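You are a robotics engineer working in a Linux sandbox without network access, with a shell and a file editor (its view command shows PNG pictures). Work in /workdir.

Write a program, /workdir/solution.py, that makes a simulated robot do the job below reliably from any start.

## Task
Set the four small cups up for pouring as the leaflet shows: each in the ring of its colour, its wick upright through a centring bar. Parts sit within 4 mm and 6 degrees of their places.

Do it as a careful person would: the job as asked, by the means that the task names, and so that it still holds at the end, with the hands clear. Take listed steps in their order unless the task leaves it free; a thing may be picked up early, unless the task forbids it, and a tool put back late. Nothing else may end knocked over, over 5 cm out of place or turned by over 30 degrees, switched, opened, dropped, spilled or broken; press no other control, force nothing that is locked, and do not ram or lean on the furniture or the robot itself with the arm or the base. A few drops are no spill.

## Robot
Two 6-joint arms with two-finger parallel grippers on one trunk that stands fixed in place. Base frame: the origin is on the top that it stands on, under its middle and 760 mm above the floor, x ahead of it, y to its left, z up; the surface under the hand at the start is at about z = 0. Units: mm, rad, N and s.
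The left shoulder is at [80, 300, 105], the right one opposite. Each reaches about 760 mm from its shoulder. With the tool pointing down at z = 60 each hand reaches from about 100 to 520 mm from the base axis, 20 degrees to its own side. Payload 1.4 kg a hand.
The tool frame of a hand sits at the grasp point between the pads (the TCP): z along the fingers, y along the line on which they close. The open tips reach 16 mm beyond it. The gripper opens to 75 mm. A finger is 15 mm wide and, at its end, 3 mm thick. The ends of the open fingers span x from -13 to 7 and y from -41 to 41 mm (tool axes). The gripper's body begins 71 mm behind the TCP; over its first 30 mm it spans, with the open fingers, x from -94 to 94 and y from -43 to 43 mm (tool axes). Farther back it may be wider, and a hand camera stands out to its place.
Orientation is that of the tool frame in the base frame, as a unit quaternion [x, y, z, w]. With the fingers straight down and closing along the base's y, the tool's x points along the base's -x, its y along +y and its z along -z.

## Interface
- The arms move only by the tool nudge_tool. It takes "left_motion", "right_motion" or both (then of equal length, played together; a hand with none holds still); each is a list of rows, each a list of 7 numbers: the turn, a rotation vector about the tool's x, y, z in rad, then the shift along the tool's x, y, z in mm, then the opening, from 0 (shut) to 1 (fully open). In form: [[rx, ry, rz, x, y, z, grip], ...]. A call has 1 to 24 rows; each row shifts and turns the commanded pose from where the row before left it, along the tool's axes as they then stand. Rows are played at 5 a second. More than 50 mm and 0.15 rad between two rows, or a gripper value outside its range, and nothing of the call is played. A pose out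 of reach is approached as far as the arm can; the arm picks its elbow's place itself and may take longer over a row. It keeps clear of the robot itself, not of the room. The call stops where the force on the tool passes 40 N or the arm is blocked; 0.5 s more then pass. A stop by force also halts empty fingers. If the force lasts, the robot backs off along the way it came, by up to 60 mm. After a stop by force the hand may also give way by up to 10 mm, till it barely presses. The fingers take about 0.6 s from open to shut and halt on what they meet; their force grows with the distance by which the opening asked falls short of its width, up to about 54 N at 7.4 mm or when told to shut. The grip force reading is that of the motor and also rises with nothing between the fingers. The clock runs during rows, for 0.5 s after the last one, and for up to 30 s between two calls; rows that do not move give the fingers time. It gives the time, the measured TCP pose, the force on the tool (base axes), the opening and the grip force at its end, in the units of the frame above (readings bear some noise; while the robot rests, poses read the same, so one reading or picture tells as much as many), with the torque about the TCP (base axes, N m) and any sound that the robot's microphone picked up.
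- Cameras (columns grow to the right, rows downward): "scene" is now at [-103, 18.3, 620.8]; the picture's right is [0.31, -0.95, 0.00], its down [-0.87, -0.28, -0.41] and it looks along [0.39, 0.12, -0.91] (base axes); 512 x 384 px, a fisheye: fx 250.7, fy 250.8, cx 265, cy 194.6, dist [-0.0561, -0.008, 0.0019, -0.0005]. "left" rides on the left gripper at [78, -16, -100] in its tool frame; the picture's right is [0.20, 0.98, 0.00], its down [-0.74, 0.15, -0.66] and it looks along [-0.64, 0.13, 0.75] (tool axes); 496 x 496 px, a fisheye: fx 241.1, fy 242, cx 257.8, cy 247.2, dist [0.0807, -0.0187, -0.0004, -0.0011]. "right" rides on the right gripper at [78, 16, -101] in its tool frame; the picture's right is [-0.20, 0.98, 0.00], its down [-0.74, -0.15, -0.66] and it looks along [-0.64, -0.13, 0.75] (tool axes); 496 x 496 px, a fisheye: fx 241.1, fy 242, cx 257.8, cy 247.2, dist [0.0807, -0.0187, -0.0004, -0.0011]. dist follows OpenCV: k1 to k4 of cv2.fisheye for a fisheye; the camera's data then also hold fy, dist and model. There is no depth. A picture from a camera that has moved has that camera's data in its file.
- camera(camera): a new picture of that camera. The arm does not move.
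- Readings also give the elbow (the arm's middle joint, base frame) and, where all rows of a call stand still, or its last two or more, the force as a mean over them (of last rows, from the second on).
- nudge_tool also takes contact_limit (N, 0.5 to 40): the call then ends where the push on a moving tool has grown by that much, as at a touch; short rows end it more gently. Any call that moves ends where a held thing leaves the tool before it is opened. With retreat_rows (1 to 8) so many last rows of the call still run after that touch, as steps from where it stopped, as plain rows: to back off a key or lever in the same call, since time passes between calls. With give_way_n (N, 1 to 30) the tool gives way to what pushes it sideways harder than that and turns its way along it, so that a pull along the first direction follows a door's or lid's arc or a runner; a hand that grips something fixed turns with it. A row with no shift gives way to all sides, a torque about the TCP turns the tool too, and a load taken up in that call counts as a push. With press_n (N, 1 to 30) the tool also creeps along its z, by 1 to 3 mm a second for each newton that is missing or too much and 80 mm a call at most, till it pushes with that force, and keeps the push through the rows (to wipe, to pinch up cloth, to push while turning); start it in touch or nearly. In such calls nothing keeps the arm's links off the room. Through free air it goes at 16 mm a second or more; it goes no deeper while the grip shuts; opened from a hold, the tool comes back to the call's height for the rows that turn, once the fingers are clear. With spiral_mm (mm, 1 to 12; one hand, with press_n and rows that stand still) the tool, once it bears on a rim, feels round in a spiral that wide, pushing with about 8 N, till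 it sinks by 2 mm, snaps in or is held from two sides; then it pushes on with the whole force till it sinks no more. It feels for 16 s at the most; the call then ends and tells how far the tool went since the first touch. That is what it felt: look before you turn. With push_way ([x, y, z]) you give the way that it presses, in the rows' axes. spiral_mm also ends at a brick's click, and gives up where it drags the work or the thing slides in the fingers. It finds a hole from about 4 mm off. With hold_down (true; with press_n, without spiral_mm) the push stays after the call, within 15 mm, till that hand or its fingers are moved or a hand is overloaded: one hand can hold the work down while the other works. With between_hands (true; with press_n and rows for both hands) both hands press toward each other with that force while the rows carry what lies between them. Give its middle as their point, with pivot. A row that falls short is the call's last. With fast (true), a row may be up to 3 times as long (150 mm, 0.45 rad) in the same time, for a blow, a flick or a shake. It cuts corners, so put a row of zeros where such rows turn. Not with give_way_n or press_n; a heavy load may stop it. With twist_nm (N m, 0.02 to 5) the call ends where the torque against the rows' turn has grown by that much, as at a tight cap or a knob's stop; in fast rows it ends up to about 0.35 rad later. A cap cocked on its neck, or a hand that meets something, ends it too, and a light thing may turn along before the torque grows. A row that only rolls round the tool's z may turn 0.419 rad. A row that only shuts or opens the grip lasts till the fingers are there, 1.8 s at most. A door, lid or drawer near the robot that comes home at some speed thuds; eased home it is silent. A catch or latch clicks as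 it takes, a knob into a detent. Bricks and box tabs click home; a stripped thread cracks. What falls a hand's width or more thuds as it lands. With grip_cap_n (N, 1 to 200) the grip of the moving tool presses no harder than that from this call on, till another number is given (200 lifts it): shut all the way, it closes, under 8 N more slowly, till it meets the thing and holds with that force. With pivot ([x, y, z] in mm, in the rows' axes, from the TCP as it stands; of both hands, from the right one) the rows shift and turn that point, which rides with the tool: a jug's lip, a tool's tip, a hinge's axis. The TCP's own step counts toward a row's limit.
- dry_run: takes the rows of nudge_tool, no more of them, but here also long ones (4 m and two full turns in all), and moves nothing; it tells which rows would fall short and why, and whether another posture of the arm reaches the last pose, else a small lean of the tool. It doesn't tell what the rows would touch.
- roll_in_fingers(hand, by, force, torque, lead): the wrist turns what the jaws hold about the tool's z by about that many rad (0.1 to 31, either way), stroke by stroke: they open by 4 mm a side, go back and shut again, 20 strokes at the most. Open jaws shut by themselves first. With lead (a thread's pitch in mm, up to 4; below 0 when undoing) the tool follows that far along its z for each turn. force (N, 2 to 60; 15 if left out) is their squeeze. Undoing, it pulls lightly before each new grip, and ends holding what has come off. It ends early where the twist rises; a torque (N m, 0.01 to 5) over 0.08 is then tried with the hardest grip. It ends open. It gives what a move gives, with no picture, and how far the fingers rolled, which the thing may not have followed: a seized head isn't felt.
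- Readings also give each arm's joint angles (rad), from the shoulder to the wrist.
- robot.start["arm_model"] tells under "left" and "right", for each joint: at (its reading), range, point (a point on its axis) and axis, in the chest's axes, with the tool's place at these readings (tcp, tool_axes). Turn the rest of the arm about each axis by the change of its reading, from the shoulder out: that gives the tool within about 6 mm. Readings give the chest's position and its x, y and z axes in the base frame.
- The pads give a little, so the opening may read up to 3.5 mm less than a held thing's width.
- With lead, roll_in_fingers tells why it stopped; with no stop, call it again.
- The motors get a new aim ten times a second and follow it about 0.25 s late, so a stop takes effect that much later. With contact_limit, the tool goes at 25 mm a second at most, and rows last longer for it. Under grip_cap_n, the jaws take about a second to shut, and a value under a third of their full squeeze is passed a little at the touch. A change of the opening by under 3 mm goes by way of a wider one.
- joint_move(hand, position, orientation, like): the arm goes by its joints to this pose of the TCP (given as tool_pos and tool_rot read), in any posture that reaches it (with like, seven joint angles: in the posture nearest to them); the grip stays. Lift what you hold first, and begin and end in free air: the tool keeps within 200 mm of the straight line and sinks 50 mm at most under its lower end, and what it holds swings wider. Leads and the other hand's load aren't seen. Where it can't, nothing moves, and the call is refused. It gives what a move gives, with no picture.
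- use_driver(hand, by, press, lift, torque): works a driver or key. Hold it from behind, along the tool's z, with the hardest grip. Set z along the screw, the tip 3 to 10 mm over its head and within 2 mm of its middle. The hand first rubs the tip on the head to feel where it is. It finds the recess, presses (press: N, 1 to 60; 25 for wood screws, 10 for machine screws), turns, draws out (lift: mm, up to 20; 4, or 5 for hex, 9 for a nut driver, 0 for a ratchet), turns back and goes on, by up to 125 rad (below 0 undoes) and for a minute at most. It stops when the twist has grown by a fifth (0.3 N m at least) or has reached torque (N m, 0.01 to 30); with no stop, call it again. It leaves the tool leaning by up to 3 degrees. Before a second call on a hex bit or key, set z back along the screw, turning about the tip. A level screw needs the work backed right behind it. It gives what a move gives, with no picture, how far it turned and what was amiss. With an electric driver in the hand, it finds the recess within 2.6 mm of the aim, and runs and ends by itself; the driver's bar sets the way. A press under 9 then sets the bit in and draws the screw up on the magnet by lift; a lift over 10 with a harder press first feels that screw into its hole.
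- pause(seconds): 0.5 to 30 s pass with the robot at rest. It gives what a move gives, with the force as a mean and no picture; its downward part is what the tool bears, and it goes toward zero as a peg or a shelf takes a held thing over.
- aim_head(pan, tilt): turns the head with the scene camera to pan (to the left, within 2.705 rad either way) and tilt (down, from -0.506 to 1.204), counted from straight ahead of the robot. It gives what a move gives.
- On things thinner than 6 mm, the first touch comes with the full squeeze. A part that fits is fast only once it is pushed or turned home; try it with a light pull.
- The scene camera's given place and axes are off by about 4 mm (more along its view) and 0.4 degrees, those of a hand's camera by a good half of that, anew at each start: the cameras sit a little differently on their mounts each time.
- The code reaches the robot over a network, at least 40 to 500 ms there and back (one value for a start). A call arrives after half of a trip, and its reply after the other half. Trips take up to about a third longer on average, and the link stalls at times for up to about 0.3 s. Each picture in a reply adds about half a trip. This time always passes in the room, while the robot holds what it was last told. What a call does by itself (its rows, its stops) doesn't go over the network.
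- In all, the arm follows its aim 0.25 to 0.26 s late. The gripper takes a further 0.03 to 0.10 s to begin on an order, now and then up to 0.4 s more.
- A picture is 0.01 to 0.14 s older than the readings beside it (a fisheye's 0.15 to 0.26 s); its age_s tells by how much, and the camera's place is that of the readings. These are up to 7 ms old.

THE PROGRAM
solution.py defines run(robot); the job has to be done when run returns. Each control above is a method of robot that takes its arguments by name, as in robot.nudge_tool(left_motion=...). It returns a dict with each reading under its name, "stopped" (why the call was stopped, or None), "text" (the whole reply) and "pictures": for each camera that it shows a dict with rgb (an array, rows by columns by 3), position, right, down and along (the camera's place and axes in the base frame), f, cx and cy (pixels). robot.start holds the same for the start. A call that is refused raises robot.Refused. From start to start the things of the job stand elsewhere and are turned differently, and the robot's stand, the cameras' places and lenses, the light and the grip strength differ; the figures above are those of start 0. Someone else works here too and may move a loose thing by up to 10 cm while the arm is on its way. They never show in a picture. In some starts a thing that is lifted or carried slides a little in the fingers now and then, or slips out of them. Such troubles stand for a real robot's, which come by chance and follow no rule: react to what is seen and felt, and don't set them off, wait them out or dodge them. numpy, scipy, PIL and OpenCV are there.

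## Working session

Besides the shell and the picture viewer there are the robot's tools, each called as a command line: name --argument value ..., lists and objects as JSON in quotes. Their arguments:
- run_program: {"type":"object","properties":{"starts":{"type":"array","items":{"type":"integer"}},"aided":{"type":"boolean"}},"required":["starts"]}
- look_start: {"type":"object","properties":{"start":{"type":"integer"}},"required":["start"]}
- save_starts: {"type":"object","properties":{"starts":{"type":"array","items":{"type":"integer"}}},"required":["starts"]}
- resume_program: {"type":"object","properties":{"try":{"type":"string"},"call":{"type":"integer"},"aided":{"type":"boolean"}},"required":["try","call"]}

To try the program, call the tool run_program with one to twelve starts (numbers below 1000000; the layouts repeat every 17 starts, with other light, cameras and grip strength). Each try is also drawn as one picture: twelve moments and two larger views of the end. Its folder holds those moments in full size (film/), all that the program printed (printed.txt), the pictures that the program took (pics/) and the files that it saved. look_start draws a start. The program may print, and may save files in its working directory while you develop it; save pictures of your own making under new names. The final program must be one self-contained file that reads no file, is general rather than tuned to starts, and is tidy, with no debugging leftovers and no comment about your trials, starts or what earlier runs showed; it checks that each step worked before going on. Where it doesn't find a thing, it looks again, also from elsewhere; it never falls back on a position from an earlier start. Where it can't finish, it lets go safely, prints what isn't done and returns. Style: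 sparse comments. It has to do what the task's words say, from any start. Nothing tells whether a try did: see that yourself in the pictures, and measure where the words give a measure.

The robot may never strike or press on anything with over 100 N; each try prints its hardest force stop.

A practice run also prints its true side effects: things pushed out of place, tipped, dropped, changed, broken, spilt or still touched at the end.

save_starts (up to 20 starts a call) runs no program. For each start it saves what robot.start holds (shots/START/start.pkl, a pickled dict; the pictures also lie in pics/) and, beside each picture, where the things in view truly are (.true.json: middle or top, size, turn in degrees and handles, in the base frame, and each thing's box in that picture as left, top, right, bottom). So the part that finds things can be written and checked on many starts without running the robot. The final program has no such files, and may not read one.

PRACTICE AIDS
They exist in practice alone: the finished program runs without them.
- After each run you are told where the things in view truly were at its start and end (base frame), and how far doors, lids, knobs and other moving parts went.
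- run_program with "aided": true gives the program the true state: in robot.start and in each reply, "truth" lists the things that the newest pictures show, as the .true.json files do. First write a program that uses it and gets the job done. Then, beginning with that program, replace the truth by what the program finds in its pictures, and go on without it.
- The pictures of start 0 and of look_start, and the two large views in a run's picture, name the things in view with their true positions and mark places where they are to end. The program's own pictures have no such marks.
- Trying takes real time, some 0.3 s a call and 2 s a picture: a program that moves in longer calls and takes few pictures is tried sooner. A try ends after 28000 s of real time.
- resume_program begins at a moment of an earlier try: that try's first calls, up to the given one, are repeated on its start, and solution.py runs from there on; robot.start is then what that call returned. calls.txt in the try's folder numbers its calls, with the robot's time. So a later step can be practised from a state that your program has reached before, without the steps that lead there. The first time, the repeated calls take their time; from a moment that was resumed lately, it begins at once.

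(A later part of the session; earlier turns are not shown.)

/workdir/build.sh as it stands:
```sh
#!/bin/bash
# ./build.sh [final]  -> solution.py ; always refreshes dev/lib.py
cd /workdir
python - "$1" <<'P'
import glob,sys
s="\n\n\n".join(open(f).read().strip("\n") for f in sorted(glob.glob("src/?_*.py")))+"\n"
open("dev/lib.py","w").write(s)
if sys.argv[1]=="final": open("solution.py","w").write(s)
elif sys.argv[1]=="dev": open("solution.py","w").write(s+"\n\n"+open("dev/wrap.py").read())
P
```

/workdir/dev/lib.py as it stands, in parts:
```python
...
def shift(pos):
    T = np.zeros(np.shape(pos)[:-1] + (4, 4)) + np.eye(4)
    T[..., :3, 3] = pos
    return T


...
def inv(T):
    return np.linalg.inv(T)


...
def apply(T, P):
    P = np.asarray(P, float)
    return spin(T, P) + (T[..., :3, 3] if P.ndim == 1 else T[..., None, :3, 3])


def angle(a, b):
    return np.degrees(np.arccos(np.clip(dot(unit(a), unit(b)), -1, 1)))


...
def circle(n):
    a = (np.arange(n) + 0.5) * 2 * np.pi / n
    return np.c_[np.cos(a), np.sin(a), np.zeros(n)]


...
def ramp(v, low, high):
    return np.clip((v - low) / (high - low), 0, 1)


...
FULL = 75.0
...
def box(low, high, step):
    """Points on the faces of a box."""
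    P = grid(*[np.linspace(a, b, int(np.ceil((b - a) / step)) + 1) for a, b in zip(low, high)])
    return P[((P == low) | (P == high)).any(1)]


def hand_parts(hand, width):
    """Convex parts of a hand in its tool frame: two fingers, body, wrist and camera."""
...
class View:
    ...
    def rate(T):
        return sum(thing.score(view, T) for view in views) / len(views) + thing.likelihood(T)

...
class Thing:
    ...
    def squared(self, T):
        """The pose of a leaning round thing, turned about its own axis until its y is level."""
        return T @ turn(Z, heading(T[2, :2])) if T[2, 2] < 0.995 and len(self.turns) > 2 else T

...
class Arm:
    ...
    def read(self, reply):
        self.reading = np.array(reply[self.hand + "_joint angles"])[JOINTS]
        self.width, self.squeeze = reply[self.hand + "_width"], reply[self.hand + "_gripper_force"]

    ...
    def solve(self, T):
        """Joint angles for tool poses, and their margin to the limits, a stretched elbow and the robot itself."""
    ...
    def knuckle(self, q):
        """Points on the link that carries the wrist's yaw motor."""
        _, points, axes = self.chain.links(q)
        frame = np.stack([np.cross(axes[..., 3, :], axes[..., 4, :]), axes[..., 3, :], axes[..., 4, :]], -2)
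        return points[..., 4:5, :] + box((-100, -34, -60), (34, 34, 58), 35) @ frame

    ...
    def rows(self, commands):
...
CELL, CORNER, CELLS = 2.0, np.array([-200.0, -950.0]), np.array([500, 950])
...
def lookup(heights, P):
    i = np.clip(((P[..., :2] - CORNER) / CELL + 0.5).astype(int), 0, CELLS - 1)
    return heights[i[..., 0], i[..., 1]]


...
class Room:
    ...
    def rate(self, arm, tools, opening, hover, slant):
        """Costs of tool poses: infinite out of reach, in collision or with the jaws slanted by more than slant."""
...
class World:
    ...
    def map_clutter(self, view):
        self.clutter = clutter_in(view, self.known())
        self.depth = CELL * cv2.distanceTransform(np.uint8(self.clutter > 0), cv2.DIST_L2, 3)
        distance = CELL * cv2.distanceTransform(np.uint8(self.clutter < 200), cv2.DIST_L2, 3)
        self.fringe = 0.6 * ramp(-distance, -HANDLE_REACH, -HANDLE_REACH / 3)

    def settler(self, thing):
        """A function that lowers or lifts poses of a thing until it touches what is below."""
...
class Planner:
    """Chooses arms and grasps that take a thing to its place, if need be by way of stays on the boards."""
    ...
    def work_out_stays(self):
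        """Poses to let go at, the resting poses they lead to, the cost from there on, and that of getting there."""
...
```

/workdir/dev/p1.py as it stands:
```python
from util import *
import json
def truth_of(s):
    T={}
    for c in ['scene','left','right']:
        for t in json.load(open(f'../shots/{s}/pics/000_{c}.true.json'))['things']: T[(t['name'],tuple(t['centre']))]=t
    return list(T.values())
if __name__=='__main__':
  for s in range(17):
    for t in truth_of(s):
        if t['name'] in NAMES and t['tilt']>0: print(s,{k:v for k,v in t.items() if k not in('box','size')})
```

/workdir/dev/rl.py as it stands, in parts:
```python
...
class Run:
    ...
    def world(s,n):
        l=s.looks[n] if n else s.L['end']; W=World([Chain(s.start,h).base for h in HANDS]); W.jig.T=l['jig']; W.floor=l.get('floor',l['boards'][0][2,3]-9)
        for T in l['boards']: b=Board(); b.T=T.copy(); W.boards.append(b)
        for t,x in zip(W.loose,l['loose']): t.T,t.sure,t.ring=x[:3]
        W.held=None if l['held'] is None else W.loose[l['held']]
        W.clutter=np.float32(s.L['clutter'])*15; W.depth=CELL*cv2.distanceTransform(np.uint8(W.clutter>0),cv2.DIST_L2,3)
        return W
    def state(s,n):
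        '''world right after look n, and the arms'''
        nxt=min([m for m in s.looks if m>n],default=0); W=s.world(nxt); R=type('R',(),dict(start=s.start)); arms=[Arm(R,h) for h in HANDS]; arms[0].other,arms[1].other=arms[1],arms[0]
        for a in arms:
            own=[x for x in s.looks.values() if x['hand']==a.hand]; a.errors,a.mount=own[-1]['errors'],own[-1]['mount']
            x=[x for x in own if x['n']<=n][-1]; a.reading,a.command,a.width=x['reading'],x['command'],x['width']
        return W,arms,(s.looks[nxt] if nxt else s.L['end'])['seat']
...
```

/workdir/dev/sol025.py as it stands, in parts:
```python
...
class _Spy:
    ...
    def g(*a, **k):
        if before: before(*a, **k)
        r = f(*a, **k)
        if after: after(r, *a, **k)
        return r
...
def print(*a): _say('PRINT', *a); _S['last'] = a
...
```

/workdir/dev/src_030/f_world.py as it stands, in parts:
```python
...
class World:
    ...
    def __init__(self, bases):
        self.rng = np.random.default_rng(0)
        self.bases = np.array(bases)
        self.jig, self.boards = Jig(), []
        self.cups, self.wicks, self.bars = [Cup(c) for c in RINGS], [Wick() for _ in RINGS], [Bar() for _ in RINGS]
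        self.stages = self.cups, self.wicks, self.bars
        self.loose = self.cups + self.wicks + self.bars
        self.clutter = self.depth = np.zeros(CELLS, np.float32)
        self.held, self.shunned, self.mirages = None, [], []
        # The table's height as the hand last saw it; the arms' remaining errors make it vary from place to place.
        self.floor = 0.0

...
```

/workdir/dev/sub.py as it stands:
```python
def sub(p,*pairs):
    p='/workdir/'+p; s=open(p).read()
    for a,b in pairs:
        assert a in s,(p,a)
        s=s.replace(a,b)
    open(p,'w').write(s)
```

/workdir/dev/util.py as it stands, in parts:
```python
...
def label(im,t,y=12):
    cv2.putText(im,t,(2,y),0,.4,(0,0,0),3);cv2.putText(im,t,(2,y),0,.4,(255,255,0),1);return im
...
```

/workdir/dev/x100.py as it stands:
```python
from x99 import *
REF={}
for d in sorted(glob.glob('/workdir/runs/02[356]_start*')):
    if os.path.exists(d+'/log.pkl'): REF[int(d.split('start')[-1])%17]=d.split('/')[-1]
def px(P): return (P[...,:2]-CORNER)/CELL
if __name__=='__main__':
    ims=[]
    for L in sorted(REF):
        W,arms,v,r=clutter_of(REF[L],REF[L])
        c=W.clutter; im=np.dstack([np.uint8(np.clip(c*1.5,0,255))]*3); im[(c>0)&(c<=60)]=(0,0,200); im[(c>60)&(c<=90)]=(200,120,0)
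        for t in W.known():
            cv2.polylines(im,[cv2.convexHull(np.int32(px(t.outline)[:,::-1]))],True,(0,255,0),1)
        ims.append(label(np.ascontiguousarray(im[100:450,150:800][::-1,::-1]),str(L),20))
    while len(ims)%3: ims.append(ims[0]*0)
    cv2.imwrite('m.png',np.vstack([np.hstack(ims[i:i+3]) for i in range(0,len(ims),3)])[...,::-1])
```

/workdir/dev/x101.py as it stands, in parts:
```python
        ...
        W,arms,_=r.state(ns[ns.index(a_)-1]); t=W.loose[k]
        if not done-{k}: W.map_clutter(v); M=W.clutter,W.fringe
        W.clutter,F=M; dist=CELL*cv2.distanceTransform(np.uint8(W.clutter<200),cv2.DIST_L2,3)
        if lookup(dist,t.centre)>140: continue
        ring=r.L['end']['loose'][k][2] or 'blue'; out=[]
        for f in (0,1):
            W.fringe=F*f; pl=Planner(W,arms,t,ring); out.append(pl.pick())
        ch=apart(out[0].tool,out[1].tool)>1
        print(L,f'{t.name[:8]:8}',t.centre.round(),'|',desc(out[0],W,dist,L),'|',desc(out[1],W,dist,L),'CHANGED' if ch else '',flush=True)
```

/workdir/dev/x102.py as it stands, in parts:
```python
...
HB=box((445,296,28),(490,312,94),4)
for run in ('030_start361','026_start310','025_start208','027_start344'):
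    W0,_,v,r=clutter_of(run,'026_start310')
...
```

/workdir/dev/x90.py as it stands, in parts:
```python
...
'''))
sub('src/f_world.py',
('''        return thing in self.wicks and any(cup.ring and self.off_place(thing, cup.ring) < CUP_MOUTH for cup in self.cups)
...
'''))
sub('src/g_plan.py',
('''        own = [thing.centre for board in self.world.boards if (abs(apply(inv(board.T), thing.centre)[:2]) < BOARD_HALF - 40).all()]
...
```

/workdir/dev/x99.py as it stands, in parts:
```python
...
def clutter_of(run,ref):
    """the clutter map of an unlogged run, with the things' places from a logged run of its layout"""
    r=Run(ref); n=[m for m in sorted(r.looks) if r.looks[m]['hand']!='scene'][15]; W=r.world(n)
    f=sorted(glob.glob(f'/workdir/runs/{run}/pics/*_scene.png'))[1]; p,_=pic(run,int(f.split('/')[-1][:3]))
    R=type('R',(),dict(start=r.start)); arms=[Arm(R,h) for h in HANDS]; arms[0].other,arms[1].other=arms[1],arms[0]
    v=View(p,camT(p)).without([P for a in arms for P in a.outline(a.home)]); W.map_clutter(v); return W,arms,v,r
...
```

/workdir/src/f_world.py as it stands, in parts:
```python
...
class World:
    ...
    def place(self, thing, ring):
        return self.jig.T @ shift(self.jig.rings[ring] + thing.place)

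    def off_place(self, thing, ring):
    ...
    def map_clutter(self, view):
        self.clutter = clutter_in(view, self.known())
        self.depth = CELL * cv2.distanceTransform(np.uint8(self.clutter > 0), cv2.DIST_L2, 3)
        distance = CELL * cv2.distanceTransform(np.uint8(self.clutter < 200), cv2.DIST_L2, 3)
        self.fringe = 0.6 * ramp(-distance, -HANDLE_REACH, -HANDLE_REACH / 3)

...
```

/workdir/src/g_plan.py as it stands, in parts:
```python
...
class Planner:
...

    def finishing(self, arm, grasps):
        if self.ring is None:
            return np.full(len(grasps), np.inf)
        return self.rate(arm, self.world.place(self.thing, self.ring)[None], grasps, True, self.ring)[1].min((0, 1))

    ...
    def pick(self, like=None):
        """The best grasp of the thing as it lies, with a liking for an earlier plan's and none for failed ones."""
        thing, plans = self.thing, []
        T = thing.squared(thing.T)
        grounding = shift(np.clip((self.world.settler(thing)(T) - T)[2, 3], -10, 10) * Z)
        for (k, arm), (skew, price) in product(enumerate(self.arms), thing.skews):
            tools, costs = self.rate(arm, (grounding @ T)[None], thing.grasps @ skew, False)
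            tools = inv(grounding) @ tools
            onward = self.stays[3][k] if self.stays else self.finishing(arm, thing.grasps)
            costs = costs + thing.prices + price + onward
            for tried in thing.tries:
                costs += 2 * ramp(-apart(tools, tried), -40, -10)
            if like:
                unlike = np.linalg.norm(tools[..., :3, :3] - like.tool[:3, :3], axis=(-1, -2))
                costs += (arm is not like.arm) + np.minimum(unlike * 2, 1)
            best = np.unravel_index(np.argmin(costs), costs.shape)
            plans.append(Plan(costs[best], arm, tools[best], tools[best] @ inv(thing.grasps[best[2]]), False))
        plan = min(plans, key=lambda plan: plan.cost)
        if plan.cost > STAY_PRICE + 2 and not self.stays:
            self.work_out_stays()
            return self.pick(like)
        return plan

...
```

```bash
cd /workdir/dev; cat > x103.py <<'E'
from x100 import *
from itertools import product
HB=box((445,296,28),(490,312,94),4); D={}; ims=[]
for run in ('030_start361','026_start310','025_start208','027_start344'):
    W0,_,v,r=clutter_of(run,'026_start310')
    ns=[n for n in sorted(r.looks) if r.looks[n]['hand']!='scene']
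    a_=[a for a,b in zip(ns,ns[1:]) if r.looks[b]['held'] is not None][0]; k=r.looks[ns[ns.index(a_)+1]]['held']
    W,arms,_=r.state(ns[ns.index(a_)-1]); t=W.loose[k]; W.map_clutter(v); F=W.fringe; W.fringe=F*0
    pl=Planner(W,arms,t,t.colour); pl.work_out_stays()
    T=t.squared(t.T); g=shift(np.clip((W.settler(t)(T)-T)[2,3],-10,10)*Z); arm=arms[0]; rows=[]
    for skew,price in t.skews:
        tools,c=pl.rate(arm,(g@T)[None],t.grasps@skew,False); tot=c+t.prices+price+pl.stays[3][0]
        for i in zip(*np.nonzero(tot<14)):
            P=apply(tools[i],np.vstack(hand_parts('left',75))); P=np.vstack([P,arm.knuckle(arm.solve(tools[i])[0])])
            rows.append((tot[i],np.linalg.norm(P[:,None]-HB,axis=-1).min(),P))
    D[run]=(np.array([x[0] for x in rows]),np.array([x[1] for x in rows]),np.array([x[2] for x in rows]),W.clutter)
    c=W.clutter; im=np.dstack([np.uint8(np.clip(c*.8,0,255))]*3); im=cv2.resize(im,None,fx=3,fy=3,interpolation=cv2.INTER_NEAREST)
    cv2.polylines(im,[cv2.convexHull(np.int32(px(t.outline)[:,::-1]*3))],True,(0,255,0),1)
    cv2.polylines(im,[cv2.convexHull(np.int32(px(HB)[:,::-1]*3))],True,(255,0,0),1)
    cv2.circle(im,tuple(np.int32(px(np.array([527,306]))[::-1]*3)),60,(0,200,255),1)
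    ims.append(label(np.ascontiguousarray(im[660:1200,1600:2080][::-1,::-1]),run,20))
cv2.imwrite('m.png',np.hstack(ims)[...,::-1])
for thr,R,lo,w in product((150,250),(50,70,90),(0,40),(20,40)):
    out=[]
    for run,(tot,h,P,c) in D.items():
        dist=CELL*cv2.distanceTransform(np.uint8(c<thr),cv2.DIST_L2,3)
        f=w*(ramp(-lookup(dist,P),-R,0)*(P[...,2]<105)*(P[...,2]>lo)).mean(1); s=tot+f
        out.append(f'{s[h<12].min()-s[h>=12].min():5.1f}({f[np.argmin(s)]:.1f} h{h[np.argmin(s)]:.0f})')
    print(thr,R,lo,w,*out)
E
rm -f m.png; timeout 300 python x103.py
```

```text
150 50 0 20  -1.2(1.0 h0)  -0.1(1.1 h3)  -1.4(1.0 h0)  -0.4(0.5 h1)
150 50 0 40  -0.7(2.1 h0)   0.4(1.2 h22)  -1.0(1.9 h0)  -0.1(0.5 h3)
150 50 40 20  -1.5(0.7 h1)  -0.0(1.0 h3)  -1.7(0.6 h1)  -0.4(0.5 h1)
150 50 40 40  -1.2(1.4 h1)   0.5(0.9 h22)  -1.5(1.2 h1)  -0.1(0.5 h3)
150 70 0 20  -0.8(2.5 h0)   0.1(1.7 h22)  -1.3(2.2 h0)  -0.1(1.0 h3)
150 70 0 40   0.2(2.2 h33)   0.8(2.2 h32)  -0.7(4.4 h0)   0.4(0.9 h22)
150 70 40 20  -1.7(1.3 h1)   0.2(1.3 h22)  -2.1(1.0 h1)  -0.0(0.9 h3)
150 70 40 40  -1.4(2.7 h1)   1.0(2.2 h22)  -2.4(2.1 h1)   0.5(0.7 h22)
150 90 0 20  -0.7(4.1 h0)   0.1(3.2 h22)  -1.6(3.5 h0)   0.1(1.9 h22)
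150 90 0 40   0.7(4.3 h30)   1.0(4.7 h30)  -1.1(7.0 h0)   0.8(2.8 h32)
150 90 40 20  -2.2(2.1 h1)   0.1(2.6 h22)  -3.0(1.5 h1)   0.1(1.5 h22)
150 90 40 40  -2.0(4.2 h1)   1.3(3.1 h30)  -3.5(3.0 h1)   0.9(2.0 h32)
250 50 0 20  -1.3(0.9 h0)  -0.1(0.7 h3)  -1.3(0.9 h0)  -0.5(0.4 h1)
250 50 0 40  -0.9(1.8 h0)   0.3(0.5 h22)  -0.8(1.8 h0)  -0.2(0.3 h3)
250 50 40 20  -1.7(0.6 h1)  -0.1(0.7 h3)  -1.6(0.6 h1)  -0.5(0.4 h1)
250 50 40 40  -1.5(1.2 h1)   0.4(0.4 h22)  -1.3(1.2 h0)  -0.2(0.3 h3)
250 70 0 20  -1.0(2.2 h0)   0.1(1.0 h22)  -0.9(2.2 h0)  -0.2(0.6 h3)
250 70 0 40  -0.2(4.2 h0)   0.7(2.1 h22)   0.0(2.5 h22)   0.2(0.2 h22)
250 70 40 20  -1.9(1.0 h1)   0.2(0.8 h22)  -1.8(1.0 h1)  -0.1(0.5 h3)
250 70 40 40  -1.9(2.0 h1)   0.9(1.5 h22)  -1.6(2.0 h1)   0.3(0.1 h22)
250 90 0 20  -0.8(3.1 h0)   0.1(1.8 h22)  -0.7(3.1 h0)   0.0(0.6 h22)
250 90 0 40   0.2(3.4 h33)   0.8(3.6 h22)   0.5(3.9 h22)   0.4(1.1 h22)
250 90 40 20  -2.2(1.4 h1)   0.2(1.4 h22)  -2.0(1.4 h1)   0.1(0.3 h22)
250 90 40 40  -2.3(2.7 h1)   1.0(2.4 h22)  -2.0(2.8 h1)   0.6(0.7 h22)
```

View /workdir/dev/m.png

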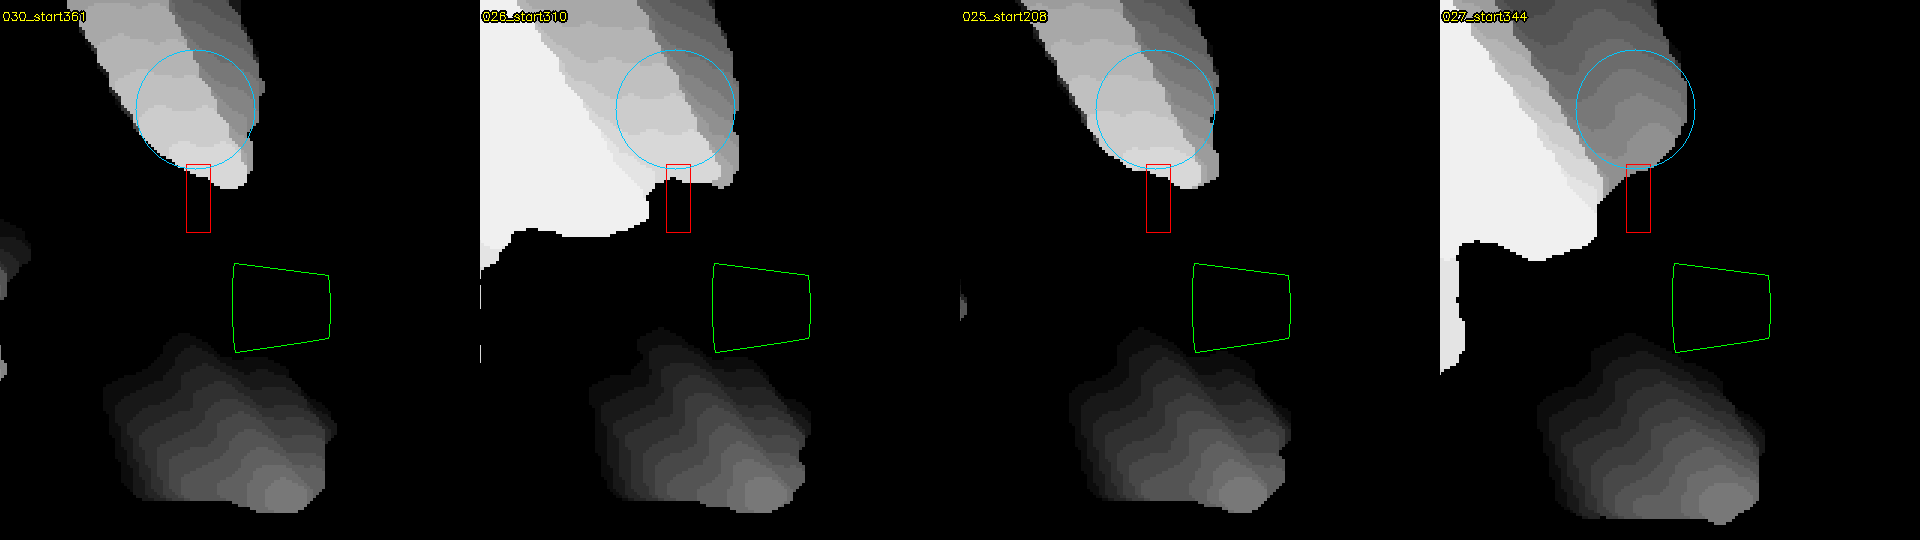

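```bash
cd /workdir/dev; python - <<'E'
s=open('x103.py').read()
s=s[:s.index("for thr,R")]+'''
for (a,b),sg,H,w in product(((105,165),(135,195)),(14,20,28),(105,130),(80,160)):
    out=[]
    for run,(tot,h,P,c) in D.items():
        F=cv2.GaussianBlur(np.float32(ramp(c,a,b)),(0,0),sg)
        f=w*(lookup(F,P)*(P[...,2]<H)).mean(1); s=tot+f
        out.append(f'{s[h<12].min()-s[h>=12].min():5.1f}({f[np.argmin(s)]:.1f} h{h[np.argmin(s)]:.0f})')
    print(a,b,sg,H,w,*out)
'''
open('x104.py','w').write(s)
E
timeout 300 python x104.py; grep -n "opening" ../src/c_things.py
```

```text
105 165 14 105 80  -1.1(1.2 h0)   0.1(0.7 h22)  -1.2(1.3 h0)  -0.1(0.7 h3)
105 165 14 105 160  -0.4(2.4 h0)   0.6(1.4 h22)  -0.6(2.5 h0)   0.2(0.6 h22)
105 165 14 130 80  -1.0(1.4 h0)   0.5(0.7 h22)  -1.2(1.3 h0)   0.3(0.3 h22)
105 165 14 130 160  -0.2(2.7 h0)   1.3(1.4 h22)  -0.5(2.7 h0)   0.8(0.6 h22)
105 165 20 105 80  -0.5(2.5 h0)   0.4(1.6 h22)  -0.8(2.4 h0)   0.2(1.1 h22)
105 165 20 105 160   0.4(2.4 h22)   0.8(3.2 h22)   0.3(2.6 h22)   0.6(2.1 h22)
105 165 20 130 80  -0.4(2.7 h0)   0.9(1.7 h22)  -0.8(2.5 h0)   0.7(1.1 h22)
105 165 20 130 160   0.8(2.6 h22)   1.8(2.3 h32)   0.3(2.8 h22)   1.6(1.6 h33)
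105 165 28 105 80  -0.2(2.5 h1)   0.4(2.7 h22)  -0.4(3.4 h0)   0.3(2.2 h22)
105 165 28 105 160   0.3(3.7 h22)   1.0(4.4 h33)   0.4(3.9 h22)   1.1(3.4 h33)
105 165 28 130 80   0.1(2.1 h22)   1.1(3.1 h22)  -0.5(3.5 h0)   0.9(2.4 h22)
105 165 28 130 160   0.8(4.1 h22)   2.5(4.5 h32)   0.9(4.3 h22)   2.6(3.4 h32)
135 195 14 105 80  -1.1(1.1 h0)   0.1(0.6 h22)  -1.2(1.1 h0)  -0.2(0.5 h3)
135 195 14 105 160  -0.5(2.2 h0)   0.5(1.1 h22)  -0.6(2.3 h0)   0.1(0.3 h22)
135 195 14 130 80  -1.0(1.2 h0)   0.5(0.6 h22)  -1.2(1.1 h0)   0.1(0.2 h22)
135 195 14 130 160  -0.4(2.3 h0)   1.3(1.2 h22)  -0.6(2.3 h0)   0.6(0.3 h22)
135 195 20 105 80  -0.6(2.0 h0)   0.3(1.3 h22)  -0.8(2.1 h0)   0.0(0.6 h22)
135 195 20 105 160   0.3(1.8 h22)   0.8(2.6 h22)   0.3(2.0 h22)   0.4(1.2 h22)
135 195 20 130 80  -0.5(2.2 h0)   0.9(1.4 h22)  -0.8(2.1 h0)   0.5(0.7 h22)
135 195 20 130 160   0.7(1.9 h22)   1.7(2.4 h22)   0.2(2.1 h22)   1.2(1.3 h22)
135 195 28 105 80  -0.2(1.9 h1)   0.4(2.2 h22)  -0.5(2.8 h0)   0.2(1.4 h22)
135 195 28 105 160   0.2(2.7 h22)   0.9(3.5 h33)   0.4(2.9 h22)   0.7(2.0 h33)
135 195 28 130 80  -0.1(3.2 h0)   1.0(2.5 h22)  -0.6(2.9 h0)   0.8(1.5 h22)
135 195 28 130 160   0.7(3.0 h22)   2.2(3.5 h32)   0.7(3.2 h22)   1.9(2.0 h32)
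17:    grasps with prices, skews that closing jaws take up, openings before and after a grip, and the grip's force;
108:    opening, parting, force = FULL, FULL, 1.8
166:    opening, parting, force = 24, 20, 12
231:    opening, parting, force = 32, 23, 15
```

```bash
cd /workdir; cp dev/src_030/*.py src/; cd dev; python - <<'E'
from sub import sub
sub('src/f_world.py',
('self.clutter = self.depth = np.zeros','self.clutter = self.depth = self.crowding = np.zeros'),
('''cv2.DIST_L2, 3)
''','''cv2.DIST_L2, 3)
        self.crowding = cv2.GaussianBlur(np.float32(ramp(self.clutter, 105, 165)), (0, 0), 56 / CELL)
'''))
sub('src/g_plan.py',
('''    def finishing(self, arm, grasps):''','''    def snagging(self, arm, tools):
        """Costs of a wide open hand low down near tall clutter, from which handles may stick out unmapped."""
        if self.thing.opening < FULL:
            return 0
        P = apply(tools, np.vstack(hand_parts(arm.hand, FULL))[::3])
        return 160 * (lookup(self.world.crowding, P) * (P[..., 2] < 130)).mean(-1)

    def finishing(self, arm, grasps):'''),
('''            tools = inv(grounding) @ tools
''','''            tools, costs = inv(grounding) @ tools, costs + self.snagging(arm, tools)
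'''))
E
cd ..; ./build.sh; cd dev; python - <<'E'
s=open('x101.py').read()
s=s.replace("M=W.clutter,W.fringe","M=W.clutter,W.crowding").replace("W.fringe=F*f","W.crowding=F*f").replace("if lookup(dist,t.centre)>140: continue","if k>3: continue").replace("out.append(pl.pick())","t0=time.time(); out.append(pl.pick()); t0=time.time()-t0").replace("'CHANGED' if ch else ''","'CHANGED' if ch else '',f'tilt{angle(t.T[:3,2],Z):.0f} {t0:.1f}s',f'n{len(t.turns)*len(t.grasps)}' if 0 else ''")
s=s.replace("for f in (0,1):","for f in (0,1):").replace("return s\n","""return s+f' {"direct" if PL.finishing(p.arm,(inv(p.outcome)@p.tool)[None])[0]<5 else "stay  "}'\n""").replace("pl=Planner(W,arms,t,ring);","PL=pl=Planner(W,arms,t,ring);")
open('x105.py','w').write(s)
E
(OMP_NUM_THREADS=1 timeout 400 python x105.py 4:030_start361 4 4:025_start208 4:027_start344 0 1 2 3 5 6 > a.txt 2>&1 &) ; OMP_NUM_THREADS=1 timeout 400 python x105.py 7 8 9 10 11 12 13 14 15 16 > b.txt 2>&1; sleep 12; cat a.txt b.txt | grep -E "CHANGED|Error|line"; cat a.txt b.txt | wc -l
```

```text
4 pink cup [395. 249.  25.] | c 5.8 l lean 44 tallgap  10 j7   72 handle   1 direct | c12.1 l lean 18 tallgap  26 j7  -68 handle  22 stay   CHANGED tilt87 4.6s 
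4 green cu [455.  93.  35.] | c 0.5 l lean  7 tallgap  30 j7   10 handle 136 direct | c 3.2 l lean 21 tallgap  59 j7  -19 handle 125 direct CHANGED tilt17 0.4s 
4 pink cup [395. 249.  25.] | c 7.0 l lean 18 tallgap  11 j7   99 handle   1 stay   | c13.6 l lean 26 tallgap  35 j7  -62 handle  30 stay   CHANGED tilt87 4.8s 
4 green cu [455.  93.  35.] | c 0.5 l lean  7 tallgap  28 j7   10 handle 136 direct | c 3.4 l lean 21 tallgap  57 j7  -19 handle 125 direct CHANGED tilt17 0.4s 
4 pink cup [395. 249.  25.] | c 5.7 l lean 44 tallgap  10 j7   72 handle   1 direct | c12.3 l lean 11 tallgap  23 j7  -72 handle  22 stay   CHANGED tilt87 4.6s 
4 green cu [455.  93.  35.] | c 0.5 l lean  7 tallgap  30 j7   10 handle 136 direct | c 3.1 l lean 21 tallgap  59 j7  -19 handle 125 direct CHANGED tilt17 0.4s 
4 orange c [214.  18.  45.] | c 0.0 r lean  0 tallgap 126 j7   -1 handle 265 direct | c 0.2 r lean  0 tallgap 138 j7   13 handle 274 direct CHANGED tilt0 0.5s 
4 pink cup [395. 249.  25.] | c 6.6 l lean 18 tallgap  19 j7   99 handle   1 stay   | c12.0 l lean 18 tallgap  64 j7  -66 handle  32 stay   CHANGED tilt87 4.7s 
4 green cu [455.  93.  35.] | c 0.5 l lean  7 tallgap  25 j7   10 handle 136 direct | c 3.6 l lean 21 tallgap  52 j7  -19 handle 125 direct CHANGED tilt17 0.4s 
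0 pink cup [481. 368.  28.] | c 7.7 l lean 33 tallgap   4 j7  -29 stay   | c20.6 l lean 45 tallgap  11 j7  -21 stay   CHANGED tilt60 4.2s 
0 green cu [327. 271.  37.] | c 0.1 l lean  7 tallgap  99 j7   -0 direct | c 0.5 l lean 15 tallgap 111 j7   -0 direct CHANGED tilt0 0.5s 
1 pink cup [414. 280.  36.] | c 0.1 l lean  7 tallgap  99 j7    5 direct | c 0.9 l lean 15 tallgap 127 j7  -54 direct CHANGED tilt0 0.5s 
1 blue cup [260. 258.  38.] | c 0.1 l lean  7 tallgap 190 j7   -5 direct | c 0.4 l lean  7 tallgap 197 j7  -18 direct CHANGED tilt1 0.5s 
1 green cu [396. 157.  37.] | c 0.4 l lean  7 tallgap   8 j7   63 direct | c 3.8 l lean 29 tallgap  52 j7   -3 direct CHANGED tilt1 0.5s 
2 pink cup [468. 464.  27.] | c 6.1 l lean 15 tallgap   6 j7   -9 stay   | c22.9 l lean 21 tallgap  23 j7   -5 stay   CHANGED tilt83 1.8s 
2 blue cup [183. 448.  41.] | c 0.1 l lean  0 tallgap 149 j7    5 direct | c 0.1 l lean  8 tallgap 161 j7    5 direct CHANGED tilt0 0.4s 
2 green cu [324. 377.  40.] | c 0.2 l lean  8 tallgap 102 j7    7 direct | c 0.8 l lean 15 tallgap 108 j7    7 direct CHANGED tilt1 0.4s 
3 pink cup [325. 417.  39.] | c 0.0 l lean  0 tallgap  58 j7   -3 direct | c 1.0 l lean  8 tallgap  99 j7  -96 direct CHANGED tilt0 0.6s 
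3 blue cup [484. 389.  23.] | c 6.1 l lean 13 tallgap  10 j7  -11 stay   | c15.8 l lean 36 tallgap  40 j7  -11 stay   CHANGED tilt84 5.9s 
3 orange c [376. 308.  39.] | c 0.2 l lean  7 tallgap  73 j7   -3 direct | c 1.6 l lean  7 tallgap  81 j7  105 direct CHANGED tilt0 0.5s 
5 pink cup [359. 453.  39.] | c 0.2 l lean  1 tallgap  34 j7   46 direct | c 6.1 l lean 30 tallgap  52 j7    6 direct CHANGED tilt1 2.5s 
5 blue cup [258. 283.  39.] | c 0.1 l lean  0 tallgap 141 j7   -5 direct | c 0.2 l lean  7 tallgap 147 j7   -6 direct CHANGED tilt0 0.5s 
5 orange c [337. 374.  39.] | c 0.1 l lean  8 tallgap  72 j7   -5 direct | c 2.1 l lean 30 tallgap  98 j7   -5 direct CHANGED tilt0 0.4s 
6 green cu [314.  41.  39.] | c 0.1 r lean  8 tallgap 131 j7   -4 direct | c 0.3 l lean  7 tallgap 130 j7   -2 direct CHANGED tilt0 0.5s 
6 orange c [440.  54.  36.] | c 0.4 l lean 15 tallgap  50 j7    3 direct | c 4.5 l lean 30 tallgap  62 j7    3 direct CHANGED tilt0 0.5s 
7 pink cup [368. 130.  45.] | c 0.9 r lean 23 tallgap  47 j7   -2 direct | c 4.8 r lean 31 tallgap  61 j7  -31 direct CHANGED tilt1 0.4s 
7 blue cup [187. 206.  22.] | c 5.9 l lean 39 tallgap   5 j7   55 direct | c13.2 l lean  6 tallgap  21 j7  -46 stay   CHANGED tilt84 1.9s 
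7 green cu [389. -12.  36.] | c 0.3 l lean 15 tallgap  35 j7   -2 direct | c 2.8 r lean 15 tallgap  50 j7  -97 direct CHANGED tilt0 0.5s 
7 orange c [275.  63.  44.] | c 0.1 r lean  8 tallgap 104 j7   -3 direct | c 0.6 r lean 15 tallgap 110 j7   -3 direct CHANGED tilt0 0.5s 
8 pink cup [399. 453.  39.] | c 0.1 l lean  1 tallgap 101 j7    9 direct | c 1.3 l lean  7 tallgap  95 j7  106 direct CHANGED tilt1 0.5s 
8 green cu [397. 357.  37.] | c 0.2 l lean  0 tallgap  15 j7   17 direct | c 2.5 l lean 22 tallgap  68 j7  109 direct CHANGED tilt0 0.4s 
8 orange c [296. 323.  38.] | c 0.1 l lean  7 tallgap 111 j7    4 direct | c 0.4 l lean 15 tallgap 137 j7  -11 direct CHANGED tilt0 0.5s 
9 pink cup [343. 214.  23.] | c 7.0 l lean  8 tallgap 110 j7  -66 stay   | c 9.0 l lean  8 tallgap 114 j7  -64 stay   CHANGED tilt82 7.1s 
9 orange c [184. -12.  41.] | c 0.1 r lean  0 tallgap  90 j7    2 direct | c 0.5 r lean  0 tallgap 138 j7   56 direct CHANGED tilt0 0.5s 
9 green cu [395.  38.  40.] | c 0.2 r lean 15 tallgap  93 j7   -1 direct | c 0.5 l lean 15 tallgap 121 j7   -6 direct CHANGED tilt0 0.5s 
10 pink cup [421. 464.  39.] | c 0.0 l lean  0 tallgap  77 j7    1 direct | c 0.8 l lean  8 tallgap 107 j7  -94 direct CHANGED tilt0 0.5s 
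10 green cu [392. 305.  38.] | c 0.1 l lean  0 tallgap  96 j7   -3 direct | c 0.6 l lean 15 tallgap 126 j7  -18 direct CHANGED tilt0 0.4s 
11 pink cup [340. 544.  21.] | c 4.1 l lean 33 tallgap  27 j7   30 direct | c15.0 l lean 27 tallgap  27 j7   35 direct CHANGED tilt83 5.3s 
11 green cu [475. 390.  19.] | c 6.1 l lean  7 tallgap  68 j7  -16 stay   | c 9.2 l lean 15 tallgap  65 j7  -16 stay   CHANGED tilt83 7.0s 
12 pink cup [384. 389.  39.] | c 0.0 l lean  0 tallgap  58 j7   -2 direct | c 3.1 l lean 22 tallgap  65 j7  -49 direct CHANGED tilt0 0.5s 
12 green cu [404. 281.  39.] | c 0.4 l lean 15 tallgap  52 j7   -6 direct | c 6.1 l lean 15 tallgap  42 j7  101 direct CHANGED tilt1 5.1s 
13 pink cup [476. 463.  24.] | c 5.8 l lean  7 tallgap  19 j7  -15 stay   | c24.6 l lean 22 tallgap  10 j7  -16 stay   CHANGED tilt83 11.5s 
13 orange c [288. 340.  40.] | c 0.1 l lean  7 tallgap 107 j7   -4 direct | c 0.3 l lean 15 tallgap 118 j7   -4 direct CHANGED tilt0 0.5s 
14 pink cup [337. 513.  26.] | c 4.9 l lean 27 tallgap   0 j7   22 direct | c14.3 l lean 37 tallgap  18 j7   48 stay   CHANGED tilt83 7.3s 
14 blue cup [237. 427.  40.] | c 0.1 l lean  0 tallgap 142 j7    5 direct | c 0.1 l lean  7 tallgap 148 j7    5 direct CHANGED tilt0 0.4s 
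14 green cu [505. 424.  24.] | c 6.2 l lean 14 tallgap  25 j7  -12 stay   | c21.1 l lean 21 tallgap  26 j7  -13 stay   CHANGED tilt84 8.8s 
15 pink cup [424. 143.  35.] | c 0.7 l lean 22 tallgap 115 j7   -1 direct | c 1.5 l lean 22 tallgap 110 j7   14 direct CHANGED tilt1 0.5s 
15 blue cup [151.   2.  29.] | c 6.4 r lean  8 tallgap 101 j7   72 stay   | c 7.4 l lean 15 tallgap 110 j7   53 stay   CHANGED tilt82 11.4s 
15 green cu [417.   9.  43.] | c 0.3 r lean 15 tallgap  40 j7    1 direct | c 1.6 r lean 15 tallgap  75 j7  -94 direct CHANGED tilt0 0.5s 
15 orange c [152.  92.  29.] | c 2.7 l lean 38 tallgap  25 j7   85 direct | c 6.1 l lean  7 tallgap 111 j7   54 stay   CHANGED tilt83 15.4s 
16 pink cup [332. 301.  36.] | c 0.1 l lean  0 tallgap   7 j7   -4 direct | c 3.9 l lean 23 tallgap  46 j7  -72 direct CHANGED tilt0 0.4s 
16 green cu [436. 182.  36.] | c 0.5 l lean  7 tallgap  13 j7   90 direct | c 5.3 l lean 29 tallgap  34 j7   -6 direct CHANGED tilt1 12.6s 
80
```

```bash
cd /workdir/dev; python - <<'E'
from sub import sub
sub('src/g_plan.py',
('''        """Costs of a wide open hand low down near tall clutter, from which handles may stick out unmapped."""
        if self.thing.opening < FULL:
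            return 0
        P = apply(tools, np.vstack(hand_parts(arm.hand, FULL))[::3])
        return 160 * (lookup(self.world.crowding, P) * (P[..., 2] < 130)).mean(-1)
''','''        """A lying cup takes the open hand low down, where handles may stick out of tall clutter unmapped."""
        if self.thing not in self.world.cups or self.thing.T[2, 2] > 0.7:
            return 0
        P = apply(tools, np.vstack(hand_parts(arm.hand, FULL))[::3])
        return np.minimum(160 * (lookup(self.world.crowding, P) * (P[..., 2] < 130)).mean(-1), 7)
'''))
s=open('x105.py').read().replace("if k>3: continue","if k>3 or t.T[2,2]>.7: continue")
open('x105.py','w').write(s)
E
cd ..; ./build.sh; cd dev; (OMP_NUM_THREADS=1 timeout 400 python x105.py 4:030_start361 4 4:025_start208 4:027_start344 0 1 2 3 5 6 7 > a.txt 2>&1 &) ; OMP_NUM_THREADS=1 timeout 400 python x105.py 8 9 10 11 12 13 14 15 16 > b.txt 2>&1; sleep 5; cat a.txt b.txt
```

```text
4 pink cup [395. 249.  25.] | c 5.8 l lean 44 tallgap  10 j7   72 handle   1 direct | c12.1 l lean 18 tallgap  26 j7  -68 handle  22 stay   CHANGED tilt87 4.1s 
4 pink cup [395. 249.  25.] | c 7.0 l lean 18 tallgap  11 j7   99 handle   1 stay   | c13.6 l lean 26 tallgap  35 j7  -62 handle  30 stay   CHANGED tilt87 4.1s 
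4 pink cup [395. 249.  25.] | c 5.7 l lean 44 tallgap  10 j7   72 handle   1 direct | c12.3 l lean 11 tallgap  23 j7  -72 handle  22 stay   CHANGED tilt87 3.9s 
4 pink cup [395. 249.  25.] | c 6.6 l lean 18 tallgap  19 j7   99 handle   1 stay   | c12.0 l lean 18 tallgap  64 j7  -66 handle  32 stay   CHANGED tilt87 4.1s 
0 pink cup [481. 368.  28.] | c 7.7 l lean 33 tallgap   4 j7  -29 stay   | c14.7 l lean 33 tallgap   4 j7  -29 stay    tilt60 3.7s 
2 pink cup [468. 464.  27.] | c 6.1 l lean 15 tallgap   6 j7   -9 stay   | c13.1 l lean 15 tallgap   6 j7   -9 stay    tilt83 1.8s 
3 blue cup [484. 389.  23.] | c 6.1 l lean 13 tallgap  10 j7  -11 stay   | c13.1 l lean 13 tallgap  10 j7  -11 stay    tilt84 4.5s 
6 blue cup [154.  -8.  28.] | c 5.8 r lean  7 tallgap  95 j7   57 stay   | c 6.9 r lean  7 tallgap  95 j7   57 stay    tilt83 5.3s 
7 blue cup [187. 206.  22.] | c 5.9 l lean 39 tallgap   5 j7   55 direct | c12.9 l lean 39 tallgap   5 j7   55 direct  tilt84 1.8s 
9 pink cup [343. 214.  23.] | c 7.0 l lean  8 tallgap 110 j7  -66 stay   | c 9.0 l lean  8 tallgap 114 j7  -64 stay   CHANGED tilt82 5.5s 
11 pink cup [340. 544.  21.] | c 4.1 l lean 33 tallgap  27 j7   30 direct | c11.1 l lean 33 tallgap  27 j7   30 direct  tilt83 4.6s 
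11 green cu [475. 390.  19.] | c 6.1 l lean  7 tallgap  68 j7  -16 stay   | c 9.2 l lean 15 tallgap  65 j7  -16 stay   CHANGED tilt83 6.1s 
13 pink cup [476. 463.  24.] | c 5.8 l lean  7 tallgap  19 j7  -15 stay   | c12.8 l lean  7 tallgap  19 j7  -15 stay    tilt83 9.1s 
14 pink cup [337. 513.  26.] | c 4.9 l lean 27 tallgap   0 j7   22 direct | c11.9 l lean 27 tallgap   0 j7   22 direct  tilt83 6.8s 
14 green cu [505. 424.  24.] | c 6.2 l lean 14 tallgap  25 j7  -12 stay   | c13.2 l lean 14 tallgap  25 j7  -12 stay    tilt84 8.4s 
15 blue cup [151.   2.  29.] | c 6.4 r lean  8 tallgap 101 j7   72 stay   | c 7.4 l lean 15 tallgap 110 j7   53 stay   CHANGED tilt82 10.1s 
15 orange c [152.  92.  29.] | c 2.7 l lean 38 tallgap  25 j7   85 direct | c 6.1 l lean  7 tallgap 111 j7   54 stay   CHANGED tilt83 15.0s 
16 orange c [138. 163.  26.] | c 5.9 l lean  8 tallgap 128 j7   37 stay   | c 6.1 l lean  8 tallgap 128 j7   37 stay    tilt82 14.0s 
16 blue cup [137. 301.  24.] | inf | inf  tilt82 12.8s 
```

```bash
cd /workdir; ./build.sh final; diff solution.py dev/solution_030.py; awk 'length>120' solution.py | wc -l; python -c "import solution"; rm -rf __pycache__; cd dev; (OMP_NUM_THREADS=1 timeout 200 python mock.py 4 > a.txt 2>&1 &); OMP_NUM_THREADS=1 timeout 200 python mock.py 15 > b.txt 2>&1; sleep 3; grep -v views a.txt | cut -c1-200; grep -v views b.txt | cut -c1-200; cp ../solution.py solution_031.py; cp -r ../src src_031
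```

```text
1092c1092
<         self.clutter = self.depth = self.crowding = np.zeros(CELLS, np.float32)
---
>         self.clutter = self.depth = np.zeros(CELLS, np.float32)
1125d1124
<         self.crowding = cv2.GaussianBlur(np.float32(ramp(self.clutter, 105, 165)), (0, 0), 56 / CELL)
1346,1352d1344
<     def snagging(self, arm, tools):
<         """A lying cup takes the open hand low down, where handles may stick out of tall clutter unmapped."""
<         if self.thing not in self.world.cups or self.thing.T[2, 2] > 0.7:
<             return 0
<         P = apply(tools, np.vstack(hand_parts(arm.hand, FULL))[::3])
<         return np.minimum(160 * (lookup(self.world.crowding, P) * (P[..., 2] < 130)).mean(-1), 7)
< 
1387c1379
<             tools, costs = inv(grounding) @ tools, costs + self.snagging(arm, tools)
---
>             tools = inv(grounding) @ tools
0
== 15
 viewpoints left 372 [1.14 1.13 1.53 1.   1.69 3.83]
 viewpoints right 220 [1.47 0.95 0.73 0.45 1.31 3.49]
 pink c->pi tilt  0 c 0.6 l [412. 148.  55.] r383 lean22 j6 88 j7 -5 m0.82 => FINAL c0.4 l [ 204. -196.   56.] r517 lean23 j6 90 j7 -0 m0.37
 blue c->bl tilt 81 c 6.9 l [124.   3.  28.] r304 lean17 j6 76 j7 56 m0.41 => stay tilt83 c5.8 l [268.  85.  37.] r298 lean15 j6 76 j7 75 m0.51
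 blue c->bl tilt 83 c 2.5 r [268.  86.  34.] r439 lean46 j6 105 j7 15 m0.77 => FINAL c0.9 r [ 298. -195.   59.] r260 lean38 j6 59 j7 50 m0.26
 green ->gr tilt  0 c 0.1 r [404.  16.  55.] r467 lean15 j6 90 j7 1 m0.45 => FINAL c0.1 r [ 202. -107.   56.] r239 lean15 j6 88 j7 -7 m0.41
 orange->or tilt 81 c 6.2 l [124.  96.  28.] r214 lean9 j6 82 j7 57 m0.49 => stay tilt83 c5.5 l [268. 112.  37.] r280 lean7 j6 90 j7 -2 m0.37
 orange->or tilt 83 c 3.6 l [268. 112.  35.] r281 lean38 j6 88 j7 -3 m0.42 => FINAL c1.6 l [ 296. -105.   59.] r468 lean45 j6 45 j7 86 m0.39
 wick  ->gr tilt  0 c 0.3 r [ 219. -508.   90.] r262 lean5 j6 91 j7 7 m0.39 => FINAL c0.1 r [ 204. -104.   95.] r243 lean5 j6 89 j7 -6 m0.37
 wick  ->or tilt  0 c 0.3 r [ 279. -506.   90.] r300 lean5 j6 90 j7 2 m0.37 => FINAL c0.1 r [ 298. -102.   95.] r310 lean5 j6 89 j7 -6 m0.34
 wick  ->pi tilt  0 c 0.3 r [ 339. -505.   90.] r346 lean5 j6 89 j7 -6 m0.32 => FINAL c0.1 r [ 206. -198.   95.] r178 lean5 j6 90 j7 3 m0.22
 wick  ->bl tilt  0 c 0.3 r [ 399. -503.   90.] r395 lean10 j6 90 j7 -1 m0.35 => FINAL c0.1 r [ 299. -197.   95.] r261 lean10 j6 91 j7 7 m0.45
 bar   ->gr tilt  0 c 0.5 r [ 390. -250.   18.] r334 lean0 j6 90 j7 -78 m0.55 => FINAL c0.1 r [203. -96.  87.] r249 lean0 j6 90 j7 -31 m0.33
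 bar   ->or tilt  0 c 0.5 r [ 361. -387.   28.] r314 lean5 j6 86 j7 -59 m0.57 => FINAL c0.2 r [297. -95.  87.] r313 lean5 j6 86 j7 -46 m0.35
 bar   ->pi tilt  0 c 3.1 r [ 104. -461.   18.] r167 lean0 j6 90 j7 -59 m0.03 => FINAL c0.2 r [ 205. -190.   87.] r182 lean0 j6 90 j7 -44 m0.30
 bar   ->bl tilt 18 c 1.0 r [ 448. -450.   26.] r416 lean12 j6 86 j7 -20 m0.59 => FINAL c0.7 r [ 299. -193.   88.] r262 lean30 j6 61 j7 -74 m0.46
all cups, wicks and bars are in place
sim 596s calls 226 pics 93 cpu 50
```

```bash
cd /workdir/dev; sleep 5; grep -v views a.txt | cut -c1-200; pgrep -fa mock.py
```

```text
== 4
 viewpoints left 258 [1.   0.99 1.49 1.04 1.64 3.64]
 viewpoints right 81 [0.9  0.5  0.34 0.2  0.8  2.34]
 pink c->pi tilt 87 c10.6 l [407. 242.  28.] r352 lean25 j6 113 j7 -64 m0.36 => stay tilt83 c6.9 l [362.  89.  37.] r368 lean29 j6 62 j7 109 m0.12
 pink c->pi tilt 83 c 4.6 r [362.  79.  34.] r484 lean46 j6 59 j7 -36 m0.96 => FINAL c0.8 r [ 195. -259.   59.] r141 lean37 j6 68 j7 31 m0.21
 blue c->bl tilt  0 c 0.2 r [243. 143.  55.] r479 lean15 j6 89 j7 -5 m0.41 => FINAL c0.1 r [ 288. -257.   56.] r232 lean15 j6 88 j7 -7 m0.34
 green ->gr tilt 15 c 0.5 l [460.  79.  51.] r458 lean9 j6 87 j7 8 m0.27 => FINAL c0.2 l [ 191. -165.   56.] r483 lean23 j6 91 j7 2 m0.44
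 orange->or tilt  0 c 0.0 r [211.   9.  56.] r344 lean0 j6 90 j7 -1 m0.35 => FINAL c0.0 r [ 283. -164.   57.] r261 lean0 j6 90 j7 -1 m0.44
 wick  ->gr tilt  0 c 0.3 r [ 221. -499.   90.] r256 lean5 j6 90 j7 -5 m0.39 => FINAL c0.1 r [ 192. -167.   95.] r188 lean5 j6 90 j7 -2 m0.24
 wick  ->or tilt  0 c 0.2 r [ 281. -499.   90.] r297 lean5 j6 90 j7 3 m0.38 => FINAL c0.0 r [ 287. -162.   95.] r265 lean5 j6 90 j7 -1 m0.37
 wick  ->pi tilt  0 c 0.4 r [ 341. -498.   90.] r344 lean10 j6 89 j7 -5 m0.43 => FINAL c0.2 r [ 197. -262.   95.] r142 lean10 j6 94 j7 25 m0.31
 wick  ->bl tilt  0 c 0.3 r [ 401. -498.   90.] r394 lean10 j6 90 j7 -0 m0.36 => FINAL c0.1 r [ 291. -256.   95.] r235 lean10 j6 89 j7 -7 m0.45
 bar   ->gr tilt 16 c 0.4 r [ 185. -460.   23.] r203 lean11 j6 97 j7 -41 m0.50 => FINAL c0.2 r [ 191. -160.   87.] r192 lean5 j6 87 j7 -40 m0.35
 bar   ->or tilt 90 c 9.3 r [ 322. -554.   26.] r366 lean16 j6 80 j7 -36 m0.73 => stay tilt0 c8.3 r [ 265. -507.   33.] r292 lean58 j6 148 j7 0 m0.48
 bar   ->or tilt  0 c 0.3 r [ 265. -525.   27.] r305 lean0 j6 90 j7 -15 m0.51 => FINAL c0.2 r [ 285. -154.   87.] r268 lean0 j6 90 j7 -53 m0.33
 bar   ->pi tilt  0 c 0.8 r [  72. -520.   19.] r221 lean5 j6 88 j7 -27 m0.44 => FINAL c0.3 r [ 196. -254.   87.] r144 lean5 j6 86 j7 -64 m0.12
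 bar   ->bl tilt  0 c 1.8 r [ 497. -508.   20.] r484 lean25 j6 103 j7 29 m0.76 => FINAL c0.6 r [ 290. -251.   88.] r235 lean25 j6 65 j7 -88 m0.31
all cups, wicks and bars are in place
sim 651s calls 244 pics 93 cpu 59
```

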